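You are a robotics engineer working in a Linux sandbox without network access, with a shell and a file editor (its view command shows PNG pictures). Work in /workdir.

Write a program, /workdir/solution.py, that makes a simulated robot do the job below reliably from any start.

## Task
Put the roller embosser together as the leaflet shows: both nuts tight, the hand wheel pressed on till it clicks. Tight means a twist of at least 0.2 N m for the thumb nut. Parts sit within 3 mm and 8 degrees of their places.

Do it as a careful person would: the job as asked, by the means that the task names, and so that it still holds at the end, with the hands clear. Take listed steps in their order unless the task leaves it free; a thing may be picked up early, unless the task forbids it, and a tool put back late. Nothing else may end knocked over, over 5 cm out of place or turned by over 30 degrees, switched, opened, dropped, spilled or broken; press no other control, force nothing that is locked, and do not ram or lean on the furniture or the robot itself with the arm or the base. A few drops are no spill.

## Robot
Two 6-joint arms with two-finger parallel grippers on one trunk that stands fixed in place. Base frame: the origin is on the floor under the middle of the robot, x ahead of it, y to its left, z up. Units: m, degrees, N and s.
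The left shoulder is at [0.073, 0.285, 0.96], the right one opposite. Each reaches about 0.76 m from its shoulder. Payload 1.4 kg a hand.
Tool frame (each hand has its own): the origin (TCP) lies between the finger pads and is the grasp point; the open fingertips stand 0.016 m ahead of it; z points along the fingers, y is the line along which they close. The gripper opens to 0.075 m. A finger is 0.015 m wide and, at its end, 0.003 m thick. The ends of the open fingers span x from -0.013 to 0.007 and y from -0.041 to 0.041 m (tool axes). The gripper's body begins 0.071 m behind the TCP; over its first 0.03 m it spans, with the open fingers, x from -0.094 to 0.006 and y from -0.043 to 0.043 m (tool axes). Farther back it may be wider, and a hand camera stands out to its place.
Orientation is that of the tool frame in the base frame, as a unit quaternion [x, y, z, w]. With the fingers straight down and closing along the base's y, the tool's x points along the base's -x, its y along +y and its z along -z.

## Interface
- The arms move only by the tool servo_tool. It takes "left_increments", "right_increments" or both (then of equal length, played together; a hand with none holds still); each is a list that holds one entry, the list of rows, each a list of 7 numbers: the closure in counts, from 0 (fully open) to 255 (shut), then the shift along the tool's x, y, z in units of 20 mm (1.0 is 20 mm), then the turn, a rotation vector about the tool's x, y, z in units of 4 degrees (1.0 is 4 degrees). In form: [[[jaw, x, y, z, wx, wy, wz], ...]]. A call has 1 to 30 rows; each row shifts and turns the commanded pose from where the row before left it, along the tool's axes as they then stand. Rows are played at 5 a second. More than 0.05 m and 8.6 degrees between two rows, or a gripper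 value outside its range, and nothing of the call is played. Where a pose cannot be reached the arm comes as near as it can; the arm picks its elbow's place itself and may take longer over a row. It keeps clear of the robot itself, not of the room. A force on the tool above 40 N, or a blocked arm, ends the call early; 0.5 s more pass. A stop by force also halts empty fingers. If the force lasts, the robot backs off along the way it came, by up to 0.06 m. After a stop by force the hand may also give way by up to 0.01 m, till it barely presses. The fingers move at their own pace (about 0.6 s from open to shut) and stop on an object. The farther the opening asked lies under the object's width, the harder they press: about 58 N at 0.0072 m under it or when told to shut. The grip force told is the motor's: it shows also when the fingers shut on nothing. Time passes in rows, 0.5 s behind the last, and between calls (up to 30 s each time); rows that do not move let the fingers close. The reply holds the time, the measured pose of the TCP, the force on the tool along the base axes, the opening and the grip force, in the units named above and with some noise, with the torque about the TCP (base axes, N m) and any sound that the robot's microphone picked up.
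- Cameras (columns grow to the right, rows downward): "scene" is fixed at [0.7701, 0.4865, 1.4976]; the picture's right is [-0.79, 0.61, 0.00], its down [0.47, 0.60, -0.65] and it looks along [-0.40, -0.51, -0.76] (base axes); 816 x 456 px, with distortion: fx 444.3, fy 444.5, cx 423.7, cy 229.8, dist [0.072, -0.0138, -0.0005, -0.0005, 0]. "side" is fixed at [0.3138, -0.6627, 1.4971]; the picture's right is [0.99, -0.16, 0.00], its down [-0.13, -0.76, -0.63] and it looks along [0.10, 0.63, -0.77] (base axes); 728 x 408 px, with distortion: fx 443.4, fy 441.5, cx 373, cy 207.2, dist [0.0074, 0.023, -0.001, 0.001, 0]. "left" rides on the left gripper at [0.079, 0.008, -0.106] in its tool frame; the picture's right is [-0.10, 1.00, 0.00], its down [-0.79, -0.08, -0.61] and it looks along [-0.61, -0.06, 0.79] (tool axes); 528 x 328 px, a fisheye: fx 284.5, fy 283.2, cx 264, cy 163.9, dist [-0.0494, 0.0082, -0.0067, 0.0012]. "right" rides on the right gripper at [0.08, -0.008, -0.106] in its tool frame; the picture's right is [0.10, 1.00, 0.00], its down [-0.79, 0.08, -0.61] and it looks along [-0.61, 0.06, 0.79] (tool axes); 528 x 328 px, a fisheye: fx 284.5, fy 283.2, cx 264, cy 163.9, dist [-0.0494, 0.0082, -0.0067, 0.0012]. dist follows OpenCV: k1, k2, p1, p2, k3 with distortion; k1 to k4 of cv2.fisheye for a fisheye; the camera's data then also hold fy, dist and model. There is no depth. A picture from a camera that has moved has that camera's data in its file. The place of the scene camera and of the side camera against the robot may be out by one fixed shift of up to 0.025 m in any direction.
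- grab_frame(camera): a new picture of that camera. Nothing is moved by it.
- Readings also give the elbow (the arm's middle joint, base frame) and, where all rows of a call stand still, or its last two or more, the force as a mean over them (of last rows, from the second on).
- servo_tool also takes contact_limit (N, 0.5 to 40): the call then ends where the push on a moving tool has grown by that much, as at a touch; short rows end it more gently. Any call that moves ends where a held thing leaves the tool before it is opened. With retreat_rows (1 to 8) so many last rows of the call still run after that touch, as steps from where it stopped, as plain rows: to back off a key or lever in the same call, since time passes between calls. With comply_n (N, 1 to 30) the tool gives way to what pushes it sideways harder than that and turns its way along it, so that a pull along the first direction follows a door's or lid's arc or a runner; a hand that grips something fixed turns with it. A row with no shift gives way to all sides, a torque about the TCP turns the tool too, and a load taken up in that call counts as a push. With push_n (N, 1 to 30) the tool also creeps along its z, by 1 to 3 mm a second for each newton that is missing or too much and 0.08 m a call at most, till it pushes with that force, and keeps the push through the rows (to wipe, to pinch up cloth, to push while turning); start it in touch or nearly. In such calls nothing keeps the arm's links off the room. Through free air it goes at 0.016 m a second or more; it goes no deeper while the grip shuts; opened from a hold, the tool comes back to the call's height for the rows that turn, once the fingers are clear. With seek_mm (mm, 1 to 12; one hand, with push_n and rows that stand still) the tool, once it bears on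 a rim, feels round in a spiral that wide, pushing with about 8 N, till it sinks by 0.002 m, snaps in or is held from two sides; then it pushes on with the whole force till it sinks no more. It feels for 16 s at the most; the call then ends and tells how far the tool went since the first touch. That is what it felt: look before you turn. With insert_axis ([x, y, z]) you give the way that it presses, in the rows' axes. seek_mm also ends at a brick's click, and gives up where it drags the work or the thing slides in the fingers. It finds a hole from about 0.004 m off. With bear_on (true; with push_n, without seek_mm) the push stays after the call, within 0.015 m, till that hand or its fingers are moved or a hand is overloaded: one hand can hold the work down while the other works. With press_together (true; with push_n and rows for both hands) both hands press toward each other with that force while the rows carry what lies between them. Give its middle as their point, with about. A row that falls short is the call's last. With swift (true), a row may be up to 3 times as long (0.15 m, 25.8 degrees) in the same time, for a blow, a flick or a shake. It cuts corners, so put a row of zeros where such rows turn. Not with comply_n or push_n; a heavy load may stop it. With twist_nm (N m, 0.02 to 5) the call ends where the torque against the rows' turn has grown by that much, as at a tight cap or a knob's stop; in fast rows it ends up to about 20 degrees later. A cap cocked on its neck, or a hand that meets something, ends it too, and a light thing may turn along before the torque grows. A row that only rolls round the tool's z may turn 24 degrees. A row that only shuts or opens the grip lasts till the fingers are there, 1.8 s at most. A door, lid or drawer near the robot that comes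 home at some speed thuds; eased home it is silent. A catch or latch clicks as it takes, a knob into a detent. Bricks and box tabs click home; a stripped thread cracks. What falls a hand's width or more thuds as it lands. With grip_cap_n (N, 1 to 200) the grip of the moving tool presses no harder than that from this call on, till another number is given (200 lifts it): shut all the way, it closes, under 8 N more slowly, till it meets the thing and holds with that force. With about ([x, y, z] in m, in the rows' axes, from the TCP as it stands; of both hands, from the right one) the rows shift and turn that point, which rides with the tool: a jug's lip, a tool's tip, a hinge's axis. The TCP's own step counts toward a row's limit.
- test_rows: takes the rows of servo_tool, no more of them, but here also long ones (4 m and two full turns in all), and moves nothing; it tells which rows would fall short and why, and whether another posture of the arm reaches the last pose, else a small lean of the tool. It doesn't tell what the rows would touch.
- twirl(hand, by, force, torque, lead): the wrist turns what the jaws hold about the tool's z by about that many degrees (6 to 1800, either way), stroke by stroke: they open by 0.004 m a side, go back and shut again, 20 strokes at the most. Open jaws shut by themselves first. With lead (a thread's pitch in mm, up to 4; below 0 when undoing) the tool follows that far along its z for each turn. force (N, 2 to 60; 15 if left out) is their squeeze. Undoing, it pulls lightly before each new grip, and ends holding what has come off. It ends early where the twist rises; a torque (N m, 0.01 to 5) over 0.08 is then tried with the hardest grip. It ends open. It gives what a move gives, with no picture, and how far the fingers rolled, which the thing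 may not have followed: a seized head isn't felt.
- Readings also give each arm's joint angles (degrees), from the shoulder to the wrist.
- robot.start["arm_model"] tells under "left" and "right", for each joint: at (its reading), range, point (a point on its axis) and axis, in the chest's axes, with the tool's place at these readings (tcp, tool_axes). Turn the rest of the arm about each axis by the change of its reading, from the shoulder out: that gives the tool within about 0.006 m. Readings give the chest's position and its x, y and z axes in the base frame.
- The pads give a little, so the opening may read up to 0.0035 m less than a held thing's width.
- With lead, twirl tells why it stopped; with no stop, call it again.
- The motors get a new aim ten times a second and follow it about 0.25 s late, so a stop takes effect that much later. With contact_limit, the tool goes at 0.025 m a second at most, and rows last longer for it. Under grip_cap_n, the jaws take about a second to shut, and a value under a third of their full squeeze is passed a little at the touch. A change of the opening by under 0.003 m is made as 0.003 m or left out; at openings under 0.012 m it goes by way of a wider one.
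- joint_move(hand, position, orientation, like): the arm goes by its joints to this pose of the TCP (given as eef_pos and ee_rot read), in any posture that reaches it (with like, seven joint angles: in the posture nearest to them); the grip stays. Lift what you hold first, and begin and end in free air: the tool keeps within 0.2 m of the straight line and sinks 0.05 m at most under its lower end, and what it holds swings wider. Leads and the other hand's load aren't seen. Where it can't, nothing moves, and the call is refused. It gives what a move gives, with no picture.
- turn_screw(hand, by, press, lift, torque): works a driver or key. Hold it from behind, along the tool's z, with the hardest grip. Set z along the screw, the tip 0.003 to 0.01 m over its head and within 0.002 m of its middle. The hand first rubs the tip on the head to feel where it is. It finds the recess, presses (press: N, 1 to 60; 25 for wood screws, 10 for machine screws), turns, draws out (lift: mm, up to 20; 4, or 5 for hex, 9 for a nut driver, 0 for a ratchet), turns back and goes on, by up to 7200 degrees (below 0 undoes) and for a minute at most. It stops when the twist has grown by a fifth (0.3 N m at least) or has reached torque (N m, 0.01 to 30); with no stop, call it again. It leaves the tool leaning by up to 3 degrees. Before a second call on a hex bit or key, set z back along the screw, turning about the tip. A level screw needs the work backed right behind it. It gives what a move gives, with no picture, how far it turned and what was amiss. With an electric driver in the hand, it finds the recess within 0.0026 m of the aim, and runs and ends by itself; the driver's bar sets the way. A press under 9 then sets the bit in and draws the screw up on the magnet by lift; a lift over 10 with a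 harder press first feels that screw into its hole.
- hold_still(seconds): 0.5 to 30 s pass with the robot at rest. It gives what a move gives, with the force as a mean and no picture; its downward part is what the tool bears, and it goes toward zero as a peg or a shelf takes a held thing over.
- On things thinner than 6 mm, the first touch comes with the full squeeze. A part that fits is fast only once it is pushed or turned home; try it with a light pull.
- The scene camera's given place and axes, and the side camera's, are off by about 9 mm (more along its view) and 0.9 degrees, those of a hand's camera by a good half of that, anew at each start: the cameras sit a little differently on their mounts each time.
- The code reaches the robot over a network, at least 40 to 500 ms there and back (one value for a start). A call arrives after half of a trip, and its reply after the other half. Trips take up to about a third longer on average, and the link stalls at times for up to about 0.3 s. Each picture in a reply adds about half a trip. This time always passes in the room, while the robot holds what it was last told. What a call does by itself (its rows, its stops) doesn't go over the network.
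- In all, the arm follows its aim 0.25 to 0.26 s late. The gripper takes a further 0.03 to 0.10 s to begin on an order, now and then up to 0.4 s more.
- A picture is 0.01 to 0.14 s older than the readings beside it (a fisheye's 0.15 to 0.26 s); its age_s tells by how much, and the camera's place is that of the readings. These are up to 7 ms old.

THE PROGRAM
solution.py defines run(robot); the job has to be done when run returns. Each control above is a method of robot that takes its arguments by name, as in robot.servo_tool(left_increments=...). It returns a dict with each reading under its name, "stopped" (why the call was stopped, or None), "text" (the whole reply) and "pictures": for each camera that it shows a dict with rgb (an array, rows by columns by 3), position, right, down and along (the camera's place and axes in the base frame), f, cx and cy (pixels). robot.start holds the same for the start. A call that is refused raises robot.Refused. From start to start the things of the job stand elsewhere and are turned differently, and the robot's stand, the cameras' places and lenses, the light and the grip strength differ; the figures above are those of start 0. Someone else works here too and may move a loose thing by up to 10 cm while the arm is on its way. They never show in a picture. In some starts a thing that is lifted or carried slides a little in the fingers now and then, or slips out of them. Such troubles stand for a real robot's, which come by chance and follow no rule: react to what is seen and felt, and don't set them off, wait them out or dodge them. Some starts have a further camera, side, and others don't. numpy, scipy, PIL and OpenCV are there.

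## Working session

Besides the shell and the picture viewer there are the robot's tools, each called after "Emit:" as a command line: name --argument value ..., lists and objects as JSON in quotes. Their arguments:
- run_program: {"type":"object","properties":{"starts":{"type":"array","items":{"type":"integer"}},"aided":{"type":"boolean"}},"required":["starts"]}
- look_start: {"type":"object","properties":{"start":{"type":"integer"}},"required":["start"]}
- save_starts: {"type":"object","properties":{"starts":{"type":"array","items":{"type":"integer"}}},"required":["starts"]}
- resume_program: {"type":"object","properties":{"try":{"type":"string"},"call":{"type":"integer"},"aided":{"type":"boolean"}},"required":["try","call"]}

Start 0 reads:
time_s: 0.0
left_eef_pos: [0.2734, 0.0101, 0.9787]
left_ee_rot: [0.001, 1.0, -0.002, 0.003]
left_wrist_force: [-0.7, -0.1, 0.1]
left_wrist_torque: [0.02, 0.03, -0.01]
left_grip_width: 0.075
left_finger_force: 0.0
left_joint angles: [48.5, 25.9, 0.0, 73.0, 80.9, 90.1, 48.3]
left_elbow: [0.15, 0.199, 1.1981]
right_eef_pos: [0.2791, -0.2769, 0.978]
right_ee_rot: [0.001, 1.0, 0.001, -0.005]
right_wrist_force: [0.9, 1.6, 0.7]
right_wrist_torque: [0.01, -0.03, -0.01]
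right_grip_width: 0.075
right_finger_force: 0.1
right_joint angles: [4.9, -1.2, 0.0, 106.4, 75.4, 89.9, 5.0]
right_elbow: [0.0739, -0.2989, 1.2238]
chest position: [-0.0002, -0.0001, 0.9601]
chest axes: [[1.0, 0.0, 0.0], [0.0, 1.0, 0.0], [0.0, 0.0, 1.0]]
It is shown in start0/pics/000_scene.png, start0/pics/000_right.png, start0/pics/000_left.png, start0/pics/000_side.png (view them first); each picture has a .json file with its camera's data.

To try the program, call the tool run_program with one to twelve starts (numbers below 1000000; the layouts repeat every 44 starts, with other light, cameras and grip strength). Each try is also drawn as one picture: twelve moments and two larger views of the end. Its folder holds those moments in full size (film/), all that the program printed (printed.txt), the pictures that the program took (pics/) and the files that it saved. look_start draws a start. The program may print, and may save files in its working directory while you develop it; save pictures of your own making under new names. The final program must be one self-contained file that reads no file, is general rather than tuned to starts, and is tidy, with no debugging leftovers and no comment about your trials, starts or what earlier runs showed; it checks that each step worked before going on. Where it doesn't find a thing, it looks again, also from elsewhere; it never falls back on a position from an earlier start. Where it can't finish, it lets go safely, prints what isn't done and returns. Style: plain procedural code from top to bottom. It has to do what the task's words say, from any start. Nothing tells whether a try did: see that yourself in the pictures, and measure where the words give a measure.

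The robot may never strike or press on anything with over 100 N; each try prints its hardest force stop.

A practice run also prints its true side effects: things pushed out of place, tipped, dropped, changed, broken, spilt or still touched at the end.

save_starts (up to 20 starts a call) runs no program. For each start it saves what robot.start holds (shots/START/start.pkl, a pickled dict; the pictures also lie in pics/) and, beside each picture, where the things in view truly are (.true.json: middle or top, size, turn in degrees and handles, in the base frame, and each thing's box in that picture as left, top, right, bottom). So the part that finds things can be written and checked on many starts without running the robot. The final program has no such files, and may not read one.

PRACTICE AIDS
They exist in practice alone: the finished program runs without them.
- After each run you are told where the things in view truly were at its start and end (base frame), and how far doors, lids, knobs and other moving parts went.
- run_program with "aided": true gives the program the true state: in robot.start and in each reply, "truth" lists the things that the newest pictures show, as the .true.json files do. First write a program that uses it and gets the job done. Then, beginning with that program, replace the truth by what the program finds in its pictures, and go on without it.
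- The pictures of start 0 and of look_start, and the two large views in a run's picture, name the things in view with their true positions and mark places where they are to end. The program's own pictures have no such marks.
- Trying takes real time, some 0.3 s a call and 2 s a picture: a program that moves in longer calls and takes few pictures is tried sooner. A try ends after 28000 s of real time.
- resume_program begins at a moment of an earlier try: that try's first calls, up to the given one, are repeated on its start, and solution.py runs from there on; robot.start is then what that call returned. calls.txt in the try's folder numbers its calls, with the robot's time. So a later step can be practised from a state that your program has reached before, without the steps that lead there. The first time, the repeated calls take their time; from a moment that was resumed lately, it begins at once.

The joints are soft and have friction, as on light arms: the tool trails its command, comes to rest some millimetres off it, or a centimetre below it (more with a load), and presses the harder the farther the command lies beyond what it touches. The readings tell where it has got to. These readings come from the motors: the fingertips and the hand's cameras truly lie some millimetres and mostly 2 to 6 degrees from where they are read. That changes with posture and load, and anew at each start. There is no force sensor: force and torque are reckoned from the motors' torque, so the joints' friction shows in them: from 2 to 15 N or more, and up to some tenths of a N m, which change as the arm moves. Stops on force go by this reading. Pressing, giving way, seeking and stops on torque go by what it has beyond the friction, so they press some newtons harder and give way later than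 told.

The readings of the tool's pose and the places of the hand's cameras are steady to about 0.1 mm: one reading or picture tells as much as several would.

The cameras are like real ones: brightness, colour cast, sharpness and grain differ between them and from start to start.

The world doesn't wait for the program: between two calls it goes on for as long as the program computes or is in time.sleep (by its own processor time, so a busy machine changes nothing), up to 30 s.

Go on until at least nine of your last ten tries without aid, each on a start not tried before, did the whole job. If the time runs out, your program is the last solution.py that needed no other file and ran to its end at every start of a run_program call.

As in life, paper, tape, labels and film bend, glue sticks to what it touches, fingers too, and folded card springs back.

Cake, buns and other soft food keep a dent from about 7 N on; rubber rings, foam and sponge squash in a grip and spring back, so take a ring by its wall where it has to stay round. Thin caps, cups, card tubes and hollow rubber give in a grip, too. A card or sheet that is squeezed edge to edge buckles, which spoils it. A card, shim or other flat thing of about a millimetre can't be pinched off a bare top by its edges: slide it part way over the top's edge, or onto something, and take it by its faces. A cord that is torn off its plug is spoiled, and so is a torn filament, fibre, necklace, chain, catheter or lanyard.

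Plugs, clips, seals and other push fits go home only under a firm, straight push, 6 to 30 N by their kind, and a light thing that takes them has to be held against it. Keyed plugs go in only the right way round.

```bash
cd /workdir; ls -laR . | head -50; cat start0/pics/*.json; nproc; free -g; python3 -c "import cv2, scipy, numpy; print(cv2.__version__, scipy.__version__, numpy.__version__)"; pip list 2>/dev/null
```

```text
.:
total 16
drwxr-xr-x  4 agent agent 4096 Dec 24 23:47 .
drwxr-xr-x 22 root  root  4096 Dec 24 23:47 ..
drwxr-xr-x  2 agent agent 4096 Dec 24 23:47 pics
drwxr-xr-x  3 agent agent 4096 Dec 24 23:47 start0

./pics:
total 8
drwxr-xr-x 2 agent agent 4096 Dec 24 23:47 .
drwxr-xr-x 4 agent agent 4096 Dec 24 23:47 ..

./start0:
total 12
drwxr-xr-x 3 agent agent 4096 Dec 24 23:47 .
drwxr-xr-x 4 agent agent 4096 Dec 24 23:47 ..
drwxr-xr-x 2 agent agent 4096 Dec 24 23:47 pics

./start0/pics:
total 1532
drwxr-xr-x 2 agent agent   4096 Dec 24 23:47 .
drwxr-xr-x 3 agent agent   4096 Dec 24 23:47 ..
-rw-r--r-- 1 agent agent    276 Jan  1  1970 000_left.json
-rw-r--r-- 1 agent agent 219260 Jan  1  1970 000_left.png
-rw-r--r-- 1 agent agent    271 Jan  1  1970 000_right.json
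-rw-r--r-- 1 agent agent 237849 Jan  1  1970 000_right.png
-rw-r--r-- 1 agent agent    276 Jan  1  1970 000_scene.json
-rw-r--r-- 1 agent agent 598948 Jan  1  1970 000_scene.png
-rw-r--r-- 1 agent agent    273 Jan  1  1970 000_side.json
-rw-r--r-- 1 agent agent 478559 Jan  1  1970 000_side.png
{"position": [0.1936, 0.0188, 1.0846], "right": [0.0999, 0.995, -0.0027], "down": [0.7846, -0.0771, 0.6152], "along": [0.6119, -0.0635, -0.7883], "f": 284.5, "cx": 264.0, "cy": 163.9, "fy": 283.2, "dist": [-0.0494, 0.0082, -0.0067, 0.0012], "model": "fisheye", "age_s": 0.245}{"position": [0.201, -0.285, 1.0851], "right": [-0.0955, 0.9954, 0.0019], "down": [0.7939, 0.075, 0.6034], "along": [0.6005, 0.059, -0.7974], "f": 284.5, "cx": 264.0, "cy": 163.9, "fy": 283.2, "dist": [-0.0494, 0.0082, -0.0067, 0.0012], "model": "fisheye", "age_s": 0.18}{"position": [0.7701, 0.4865, 1.4976], "right": [-0.7896, 0.6137, 0.0], "down": [0.4666, 0.6004, -0.6495], "along": [-0.3986, -0.5128, -0.7604], "f": 444.3, "cx": 423.7, "cy": 229.8, "fy": 444.5, "dist": [0.072, -0.0138, -0.0005, -0.0005, 0], "model": "radial", "age_s": 0.09}{"position": [0.3138, -0.6627, 1.4971], "right": [0.9867, -0.1624, 0.0], "down": [-0.1255, -0.7628, -0.6343], "along": [0.103, 0.6259, -0.7731], "f": 443.4, "cx": 373.0, "cy": 207.2, "fy": 441.5, "dist": [0.0074, 0.023, -0.001, 0.001, 0], "model": "radial", "age_s": 0.111}2
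               total        used        free      shared  buff/cache   available
Mem:               3           0           3           0           0           3
Swap:              0           0           0
4.12.0 1.16.1 2.3.5
```

View /workdir/start0/pics/000_scene.png

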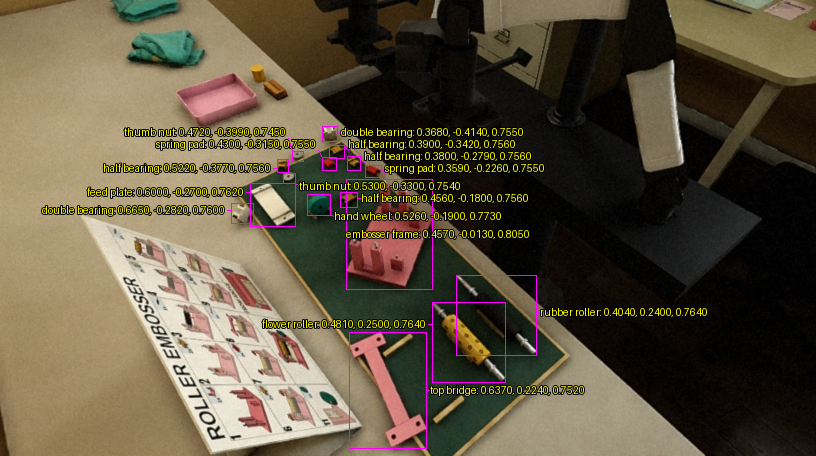

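View /workdir/start0/pics/000_right.png

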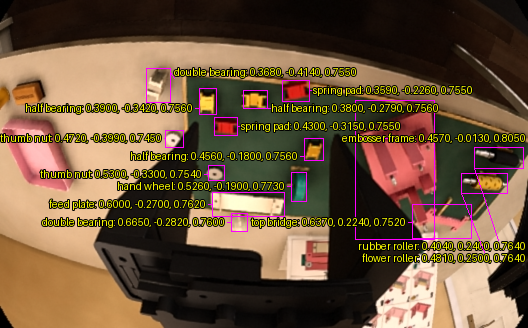

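View /workdir/start0/pics/000_left.png

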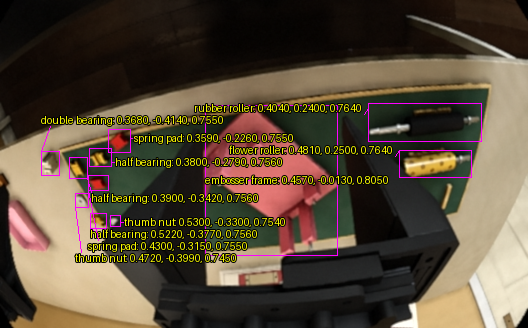

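View /workdir/start0/pics/000_side.png

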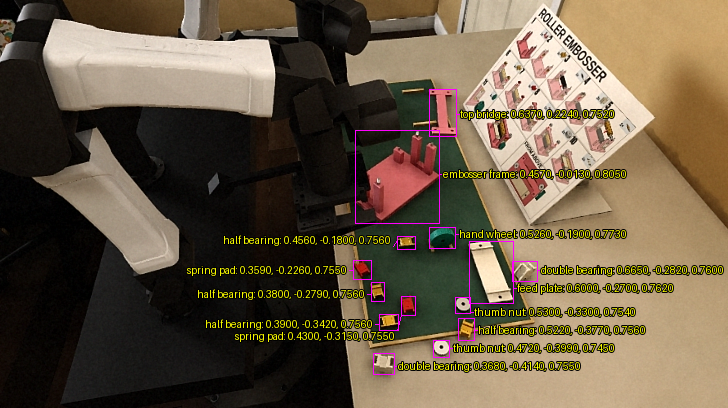

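Emit:
save_starts --starts '[0,1,2,3,4,5,6,7,8,9,10,11,12,13,14,15,16,17,18,19]'

```text
shots/0: start.pkl, pics/000_scene.true.json, pics/000_right.true.json, pics/000_left.true.json, pics/000_side.true.json
shots/1: start.pkl, pics/000_scene.true.json, pics/000_right.true.json, pics/000_left.true.json, pics/000_side.true.json
shots/2: start.pkl, pics/000_scene.true.json, pics/000_right.true.json, pics/000_left.true.json, pics/000_side.true.json
shots/3: start.pkl, pics/000_scene.true.json, pics/000_right.true.json, pics/000_left.true.json, pics/000_side.true.json
shots/4: start.pkl, pics/000_scene.true.json, pics/000_right.true.json, pics/000_left.true.json, pics/000_side.true.json
shots/5: start.pkl, pics/000_scene.true.json, pics/000_right.true.json, pics/000_left.true.json, pics/000_side.true.json
shots/6: start.pkl, pics/000_scene.true.json, pics/000_right.true.json, pics/000_left.true.json, pics/000_side.true.json
shots/7: start.pkl, pics/000_scene.true.json, pics/000_right.true.json, pics/000_left.true.json, pics/000_side.true.json
shots/8: start.pkl, pics/000_scene.true.json, pics/000_right.true.json, pics/000_left.true.json, pics/000_side.true.json
shots/9: start.pkl, pics/000_scene.true.json, pics/000_right.true.json, pics/000_left.true.json, pics/000_side.true.json
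shots/10: start.pkl, pics/000_scene.true.json, pics/000_right.true.json, pics/000_left.true.json, pics/000_side.true.json
shots/11: start.pkl, pics/000_scene.true.json, pics/000_right.true.json, pics/000_left.true.json, pics/000_side.true.json
shots/12: start.pkl, pics/000_scene.true.json, pics/000_right.true.json, pics/000_left.true.json, pics/000_side.true.json
shots/13: start.pkl, pics/000_scene.true.json, pics/000_right.true.json, pics/000_left.true.json, pics/000_side.true.json
shots/14: start.pkl, pics/000_scene.true.json, pics/000_right.true.json, pics/000_left.true.json, pics/000_side.true.json
shots/15: start.pkl, pics/000_scene.true.json, pics/000_right.true.json, pics/000_left.true.json, pics/000_side.true.json
shots/16: start.pkl, pics/000_scene.true.json, pics/000_right.true.json, pics/000_left.true.json, pics/000_side.true.json
shots/17: start.pkl, pics/000_scene.true.json, pics/000_right.true.json, pics/000_left.true.json, pics/000_side.true.json
shots/18: start.pkl, pics/000_scene.true.json, pics/000_right.true.json, pics/000_left.true.json, pics/000_side.true.json
shots/19: start.pkl, pics/000_scene.true.json, pics/000_right.true.json, pics/000_left.true.json, pics/000_side.true.json
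```

Emit:
look_start --start 1

```text
time_s: 0.0
left_eef_pos: [0.2677, 0.0595, 0.9796]
left_ee_rot: [0.001, 1.0, -0.004, 0.005]
left_wrist_force: [0.5, -0.3, -0.3]
left_wrist_torque: [0.0, 0.0, 0.01]
left_grip_width: 0.075
left_finger_force: 0.1
left_joint angles: [43.7, 16.0, 0.0, 86.3, 76.9, 90.0, 43.6]
left_elbow: [0.1269, 0.2359, 1.2141]
right_eef_pos: [0.3268, -0.2224, 0.9781]
right_ee_rot: [0.001, 1.0, 0.003, 0.002]
right_wrist_force: [0.2, 0.8, -0.4]
right_wrist_torque: [0.01, 0.03, -0.02]
right_grip_width: 0.075
right_finger_force: 0.1
right_joint angles: [13.9, 10.2, 0.0, 93.8, 75.7, 89.7, 14.0]
right_elbow: [0.1248, -0.2841, 1.2199]
chest position: [-0.0, -0.0001, 0.9597]
chest axes: [[1.0, 0.0, 0.0], [0.0, 1.0, 0.0], [0.0, 0.0, 1.0]]
pictures: runs/002_start1/pics/000_scene.png, runs/002_start1/pics/000_right.png, runs/002_start1/pics/000_left.png, runs/002_start1/pics/000_side.png
```

```bash
cd /workdir; cat shots/0/pics/000_scene.true.json; echo; ls shots/0 shots/0/pics; python3 -c "
import pickle
d=pickle.load(open('shots/0/start.pkl','rb'))
for k,v in d.items():
    if k!='pictures': print(k,repr(v))
for k,v in d['pictures'].items(): print(k,{a:(b if a!='rgb' else b.shape) for a,b in v.items()})
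"
```

```text
{"time_s": 0.0, "things": [{"name": "embosser frame", "centre": [0.457, -0.013, 0.805], "size": [0.188, 0.125, 0.111], "yaw": -145.0, "tilt": 0, "foot_top_z": [0.749, 0.86], "box": [346, 179, 432, 289]}, {"name": "half bearing", "centre": [0.38, -0.279, 0.756], "size": [0.019, 0.032, 0.014], "yaw": 3.0, "tilt": 0, "foot_top_z": [0.749, 0.763], "box": [347, 156, 360, 170]}, {"name": "double bearing", "centre": [0.665, -0.282, 0.76], "size": [0.019, 0.032, 0.03], "yaw": 113.0, "tilt": 24, "foot_top_z": [0.74, 0.781], "box": [231, 203, 253, 223]}, {"name": "half bearing", "centre": [0.39, -0.342, 0.756], "size": [0.019, 0.032, 0.014], "yaw": -90.0, "tilt": 180, "foot_top_z": [0.749, 0.763], "box": [329, 145, 344, 158]}, {"name": "spring pad", "centre": [0.359, -0.226, 0.755], "size": [0.019, 0.032, 0.012], "yaw": -160.0, "tilt": 0, "foot_top_z": [0.749, 0.761], "box": [365, 165, 381, 177]}, {"name": "half bearing", "centre": [0.522, -0.377, 0.756], "size": [0.019, 0.032, 0.014], "yaw": -32.0, "tilt": 0, "foot_top_z": [0.749, 0.763], "box": [277, 159, 288, 172]}, {"name": "double bearing", "centre": [0.368, -0.414, 0.755], "size": [0.019, 0.032, 0.03], "yaw": -108.0, "tilt": 0, "foot_top_z": [0.74, 0.77], "box": [322, 126, 337, 141]}, {"name": "half bearing", "centre": [0.456, -0.18, 0.756], "size": [0.019, 0.032, 0.014], "yaw": -90.0, "tilt": 180, "foot_top_z": [0.749, 0.763], "box": [340, 192, 357, 207]}, {"name": "spring pad", "centre": [0.43, -0.315, 0.755], "size": [0.019, 0.032, 0.012], "yaw": 0.0, "tilt": 0, "foot_top_z": [0.749, 0.761], "box": [322, 157, 336, 170]}, {"name": "rubber roller", "centre": [0.404, 0.24, 0.764], "size": [0.03, 0.03, 0.203], "yaw": 0.0, "tilt": 90, "foot_top_z": [0.748, 0.78], "box": [456, 275, 536, 355]}, {"name": "flower roller",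 "centre": [0.481, 0.25, 0.764], "size": [0.03, 0.03, 0.184], "yaw": -180.0, "tilt": 90, "foot_top_z": [0.748, 0.78], "box": [432, 302, 505, 382]}, {"name": "top bridge", "centre": [0.637, 0.224, 0.752], "size": [0.184, 0.06, 0.006], "yaw": 78.0, "tilt": 0, "foot_top_z": [0.749, 0.755], "box": [349, 332, 426, 448]}, {"name": "feed plate", "centre": [0.6, -0.27, 0.762], "size": [0.132, 0.044, 0.011], "yaw": -90.0, "tilt": 0, "foot_top_z": [0.757, 0.768], "box": [250, 183, 295, 226]}, {"name": "thumb nut", "centre": [0.472, -0.399, 0.745], "size": [0.026, 0.026, 0.01], "yaw": -137.0, "tilt": 0, "foot_top_z": [0.74, 0.75], "box": [292, 151, 303, 161]}, {"name": "thumb nut", "centre": [0.53, -0.33, 0.754], "size": [0.026, 0.026, 0.01], "yaw": 90.0, "tilt": 0, "foot_top_z": [0.749, 0.759], "box": [283, 173, 295, 183]}, {"name": "hand wheel", "centre": [0.526, -0.19, 0.773], "size": [0.048, 0.048, 0.014], "yaw": -180.0, "tilt": 90, "foot_top_z": [0.748, 0.798], "box": [307, 194, 330, 215]}]}
shots/0:
pics
start.pkl

shots/0/pics:
000_left.json
000_left.png
000_left.true.json
000_right.json
000_right.png
000_right.true.json
000_scene.json
000_scene.png
000_scene.true.json
000_side.json
000_side.png
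000_side.true.json
stopped None
text 'time_s: 0.0\nleft_eef_pos: [0.2734, 0.0101, 0.9787]\nleft_ee_rot: [0.001, 1.0, -0.002, 0.003]\nleft_wrist_force: [-0.7, -0.1, 0.1]\nleft_wrist_torque: [0.02, 0.03, -0.01]\nleft_grip_width: 0.075\nleft_finger_force: 0.0\nleft_joint angles: [48.5, 25.9, 0.0, 73.0, 80.9, 90.1, 48.3]\nleft_elbow: [0.15, 0.199, 1.1981]\nright_eef_pos: [0.2791, -0.2769, 0.978]\nright_ee_rot: [0.001, 1.0, 0.001, -0.005]\nright_wrist_force: [0.9, 1.6, 0.7]\nright_wrist_torque: [0.01, -0.03, -0.01]\nright_grip_width: 0.075\nright_finger_force: 0.1\nright_joint angles: [4.9, -1.2, 0.0, 106.4, 75.4, 89.9, 5.0]\nright_elbow: [0.0739, -0.2989, 1.2238]\nchest position: [-0.0002, -0.0001, 0.9601]\nchest axes: [[1.0, 0.0, 0.0], [0.0, 1.0, 0.0], [0.0, 0.0, 1.0]]'
time_s 0.0
left_eef_pos [0.2734, 0.0101, 0.9787]
left_ee_rot [0.001, 1.0, -0.002, 0.003]
left_wrist_force [-0.7, -0.1, 0.1]
left_wrist_torque [0.02, 0.03, -0.01]
left_grip_width 0.075
left_finger_force 0.0
left_joint angles [48.5, 25.9, 0.0, 73.0, 80.9, 90.1, 48.3]
left_elbow [0.15, 0.199, 1.1981]
right_eef_pos [0.2791, -0.2769, 0.978]
right_ee_rot [0.001, 1.0, 0.001, -0.005]
right_wrist_force [0.9, 1.6, 0.7]
right_wrist_torque [0.01, -0.03, -0.01]
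right_grip_width 0.075
right_finger_force 0.1
right_joint angles [4.9, -1.2, 0.0, 106.4, 75.4, 89.9, 5.0]
right_elbow [0.0739, -0.2989, 1.2238]
chest position [-0.0002, -0.0001, 0.9601]
chest axes [[1.0, 0.0, 0.0], [0.0, 1.0, 0.0], [0.0, 0.0, 1.0]]
arm_model {'left': {'at': [48.45, 25.88, 0.0, 72.96, 80.87, 90.09, 48.31], 'range': [[-148.0, 173.0], [-88.0, 118.0], [0.0, 0.0], [2.0, 175.0], [-88.0, 88.0], [2.0, 178.0], [-118.0, 118.0]], 'point': [[0.06, 0.3, -0.0409], [0.0732, 0.285, 0.0], [0.0732, 0.285, 0.0], [0.1497, 0.1988, 0.2375], [0.3163, 0.0107, 0.2592], [0.3428, -0.0191, 0.1854], [0.3168, 0.0104, 0.1499]], 'axis': [[0.0, 0.0, -1.0], [0.7484, 0.6633, 0.0], [0.0, 0.0, 0.0], [0.7484, 0.6633, 0.0], [0.7484, 0.6633, 0.0], [0.6633, -0.7484, 0.005], [-0.0045, 0.0027, 1.0]], 'slides': [False, False, False, False, False, False, False], 'tcp': [0.2734, 0.0101, 0.0187], 'tool_axes': [[-1.0, 0.0025, -0.0045], [0.0025, 1.0, -0.0027], [0.0045, -0.0027, -1.0]]}, 'right': {'at': [4.9, -1.23, 0.0, 106.36, 75.44, 89.89, 5.0], 'range': [[-148.0, 173.0], [-88.0, 118.0], [0.0, 0.0], [2.0, 175.0], [-88.0, 88.0], [2.0, 178.0], [-118.0, 118.0]], 'point': [[0.06, -0.3, -0.0409], [0.0799, -0.2983, 0.0], [0.0799, -0.2983, 0.0], [0.0743, -0.2988, 0.2639], [0.3255, -0.2772, 0.2579], [0.3642, -0.2739, 0.1835], [0.3245, -0.2773, 0.1486]], 'axis': [[0.0, 0.0, 1.0], [-0.0854, 0.9963, 0.0], [0.0, 0.0, 0.0], [-0.0854, 0.9963, 0.0], [-0.0854, 0.9963, 0.0], [-0.9963, -0.0854, 0.01], [-0.0101, 0.0011, -0.9999]], 'slides': [False, False, False, False, False, False, False], 'tcp': [0.2791, -0.277, 0.0181], 'tool_axes': [[-0.9999, 0.0018, 0.0101], [0.0018, 1.0, 0.0011], [-0.0101, 0.0011, -0.9999]]}}
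scene {'position': array([0.7701, 0.4865, 1.4976]), 'right': array([-0.7896,  0.6137,  0.    ]), 'down': array([ 0.4666,  0.6004, -0.6495]), 'along': array([-0.3986, -0.5128, -0.7604]), 'f': 444.3, 'cx': 423.7, 'cy': 229.8, 'fy': 444.5, 'dist': array([ 0.072 , -0.0138, -0.0005, -0.0005,  0.    ]), 'model': 'radial', 'age_s': 0.09, 'rgb': (456, 816, 3)}
right {'position': array([ 0.201 , -0.285 ,  1.0851]), 'right': array([-0.0955,  0.9954,  0.0019]), 'down': array([0.7939, 0.075 , 0.6034]), 'along': array([ 0.6005,  0.059 , -0.7974]), 'f': 284.5, 'cx': 264.0, 'cy': 163.9, 'fy': 283.2, 'dist': array([-0.0494,  0.0082, -0.0067,  0.0012]), 'model': 'fisheye', 'age_s': 0.18, 'rgb': (328, 528, 3)}
left {'position': array([0.1936, 0.0188, 1.0846]), 'right': array([ 0.0999,  0.995 , -0.0027]), 'down': array([ 0.7846, -0.0771,  0.6152]), 'along': array([ 0.6119, -0.0635, -0.7883]), 'f': 284.5, 'cx': 264.0, 'cy': 163.9, 'fy': 283.2, 'dist': array([-0.0494,  0.0082, -0.0067,  0.0012]), 'model': 'fisheye', 'age_s': 0.245, 'rgb': (328, 528, 3)}
side {'position': array([ 0.3138, -0.6627,  1.4971]), 'right': array([ 0.9867, -0.1624,  0.    ]), 'down': array([-0.1255, -0.7628, -0.6343]), 'along': array([ 0.103 ,  0.6259, -0.7731]), 'f': 443.4, 'cx': 373.0, 'cy': 207.2, 'fy': 441.5, 'dist': array([ 0.0074,  0.023 , -0.001 ,  0.001 ,  0.    ]), 'model': 'radial', 'age_s': 0.111, 'rgb': (408, 728, 3)}
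```

View /workdir/runs/002_start1/pics/000_scene.png

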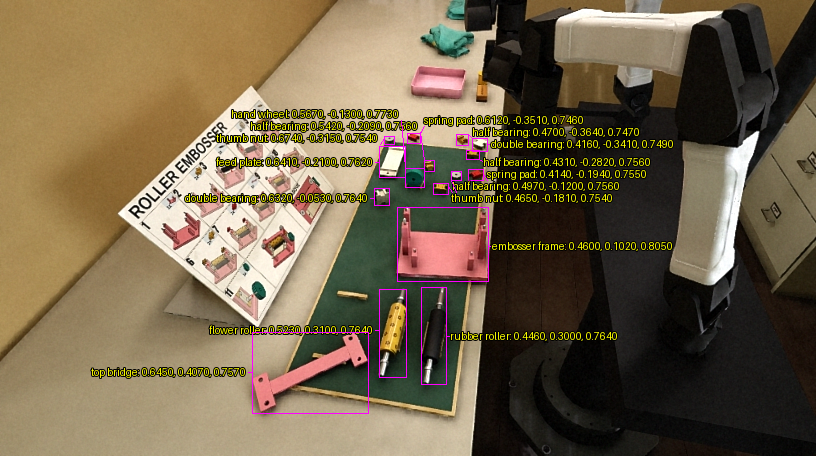

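View /workdir/runs/002_start1/pics/000_side.png

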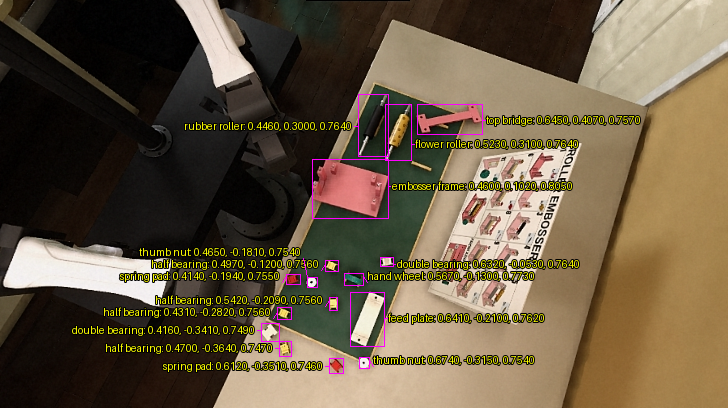

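Emit:
save_starts --starts '[20,21,22,23,24,25,26,27,28,29,30,31,32,33,34,35,36,37,38,39]'

```text
shots/20: start.pkl, pics/000_scene.true.json, pics/000_right.true.json, pics/000_left.true.json, pics/000_side.true.json
shots/21: start.pkl, pics/000_scene.true.json, pics/000_right.true.json, pics/000_left.true.json, pics/000_side.true.json
shots/22: start.pkl, pics/000_scene.true.json, pics/000_right.true.json, pics/000_left.true.json, pics/000_side.true.json
shots/23: start.pkl, pics/000_scene.true.json, pics/000_right.true.json, pics/000_left.true.json, pics/000_side.true.json
shots/24: start.pkl, pics/000_scene.true.json, pics/000_right.true.json, pics/000_left.true.json, pics/000_side.true.json
shots/25: start.pkl, pics/000_scene.true.json, pics/000_right.true.json, pics/000_left.true.json, pics/000_side.true.json
shots/26: start.pkl, pics/000_scene.true.json, pics/000_right.true.json, pics/000_left.true.json, pics/000_side.true.json
shots/27: start.pkl, pics/000_scene.true.json, pics/000_right.true.json, pics/000_left.true.json, pics/000_side.true.json
shots/28: start.pkl, pics/000_scene.true.json, pics/000_right.true.json, pics/000_left.true.json, pics/000_side.true.json
shots/29: start.pkl, pics/000_scene.true.json, pics/000_right.true.json, pics/000_left.true.json, pics/000_side.true.json
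shots/30: start.pkl, pics/000_scene.true.json, pics/000_right.true.json, pics/000_left.true.json, pics/000_side.true.json
shots/31: start.pkl, pics/000_scene.true.json, pics/000_right.true.json, pics/000_left.true.json, pics/000_side.true.json
shots/32: start.pkl, pics/000_scene.true.json, pics/000_right.true.json, pics/000_left.true.json, pics/000_side.true.json
shots/33: start.pkl, pics/000_scene.true.json, pics/000_right.true.json, pics/000_left.true.json, pics/000_side.true.json
shots/34: start.pkl, pics/000_scene.true.json, pics/000_right.true.json, pics/000_left.true.json, pics/000_side.true.json
shots/35: start.pkl, pics/000_scene.true.json, pics/000_right.true.json, pics/000_left.true.json, pics/000_side.true.json
shots/36: start.pkl, pics/000_scene.true.json, pics/000_right.true.json, pics/000_left.true.json, pics/000_side.true.json
shots/37: start.pkl, pics/000_scene.true.json, pics/000_right.true.json, pics/000_left.true.json, pics/000_side.true.json
shots/38: start.pkl, pics/000_scene.true.json, pics/000_right.true.json, pics/000_left.true.json, pics/000_side.true.json
shots/39: start.pkl, pics/000_scene.true.json, pics/000_right.true.json, pics/000_left.true.json, pics/000_side.true.json
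```

Emit:
save_starts --starts '[40,41,42,43,44,45,46,47]'

```text
shots/40: start.pkl, pics/000_scene.true.json, pics/000_right.true.json, pics/000_left.true.json, pics/000_side.true.json
shots/41: start.pkl, pics/000_scene.true.json, pics/000_right.true.json, pics/000_left.true.json, pics/000_side.true.json
shots/42: start.pkl, pics/000_scene.true.json, pics/000_right.true.json, pics/000_left.true.json, pics/000_side.true.json
shots/43: start.pkl, pics/000_scene.true.json, pics/000_right.true.json, pics/000_left.true.json, pics/000_side.true.json
shots/44: start.pkl, pics/000_scene.true.json, pics/000_right.true.json, pics/000_left.true.json, pics/000_side.true.json
shots/45: start.pkl, pics/000_scene.true.json, pics/000_right.true.json, pics/000_left.true.json, pics/000_side.true.json
shots/46: start.pkl, pics/000_scene.true.json, pics/000_right.true.json, pics/000_left.true.json, pics/000_side.true.json
shots/47: start.pkl, pics/000_scene.true.json, pics/000_right.true.json, pics/000_left.true.json, pics/000_side.true.json
```

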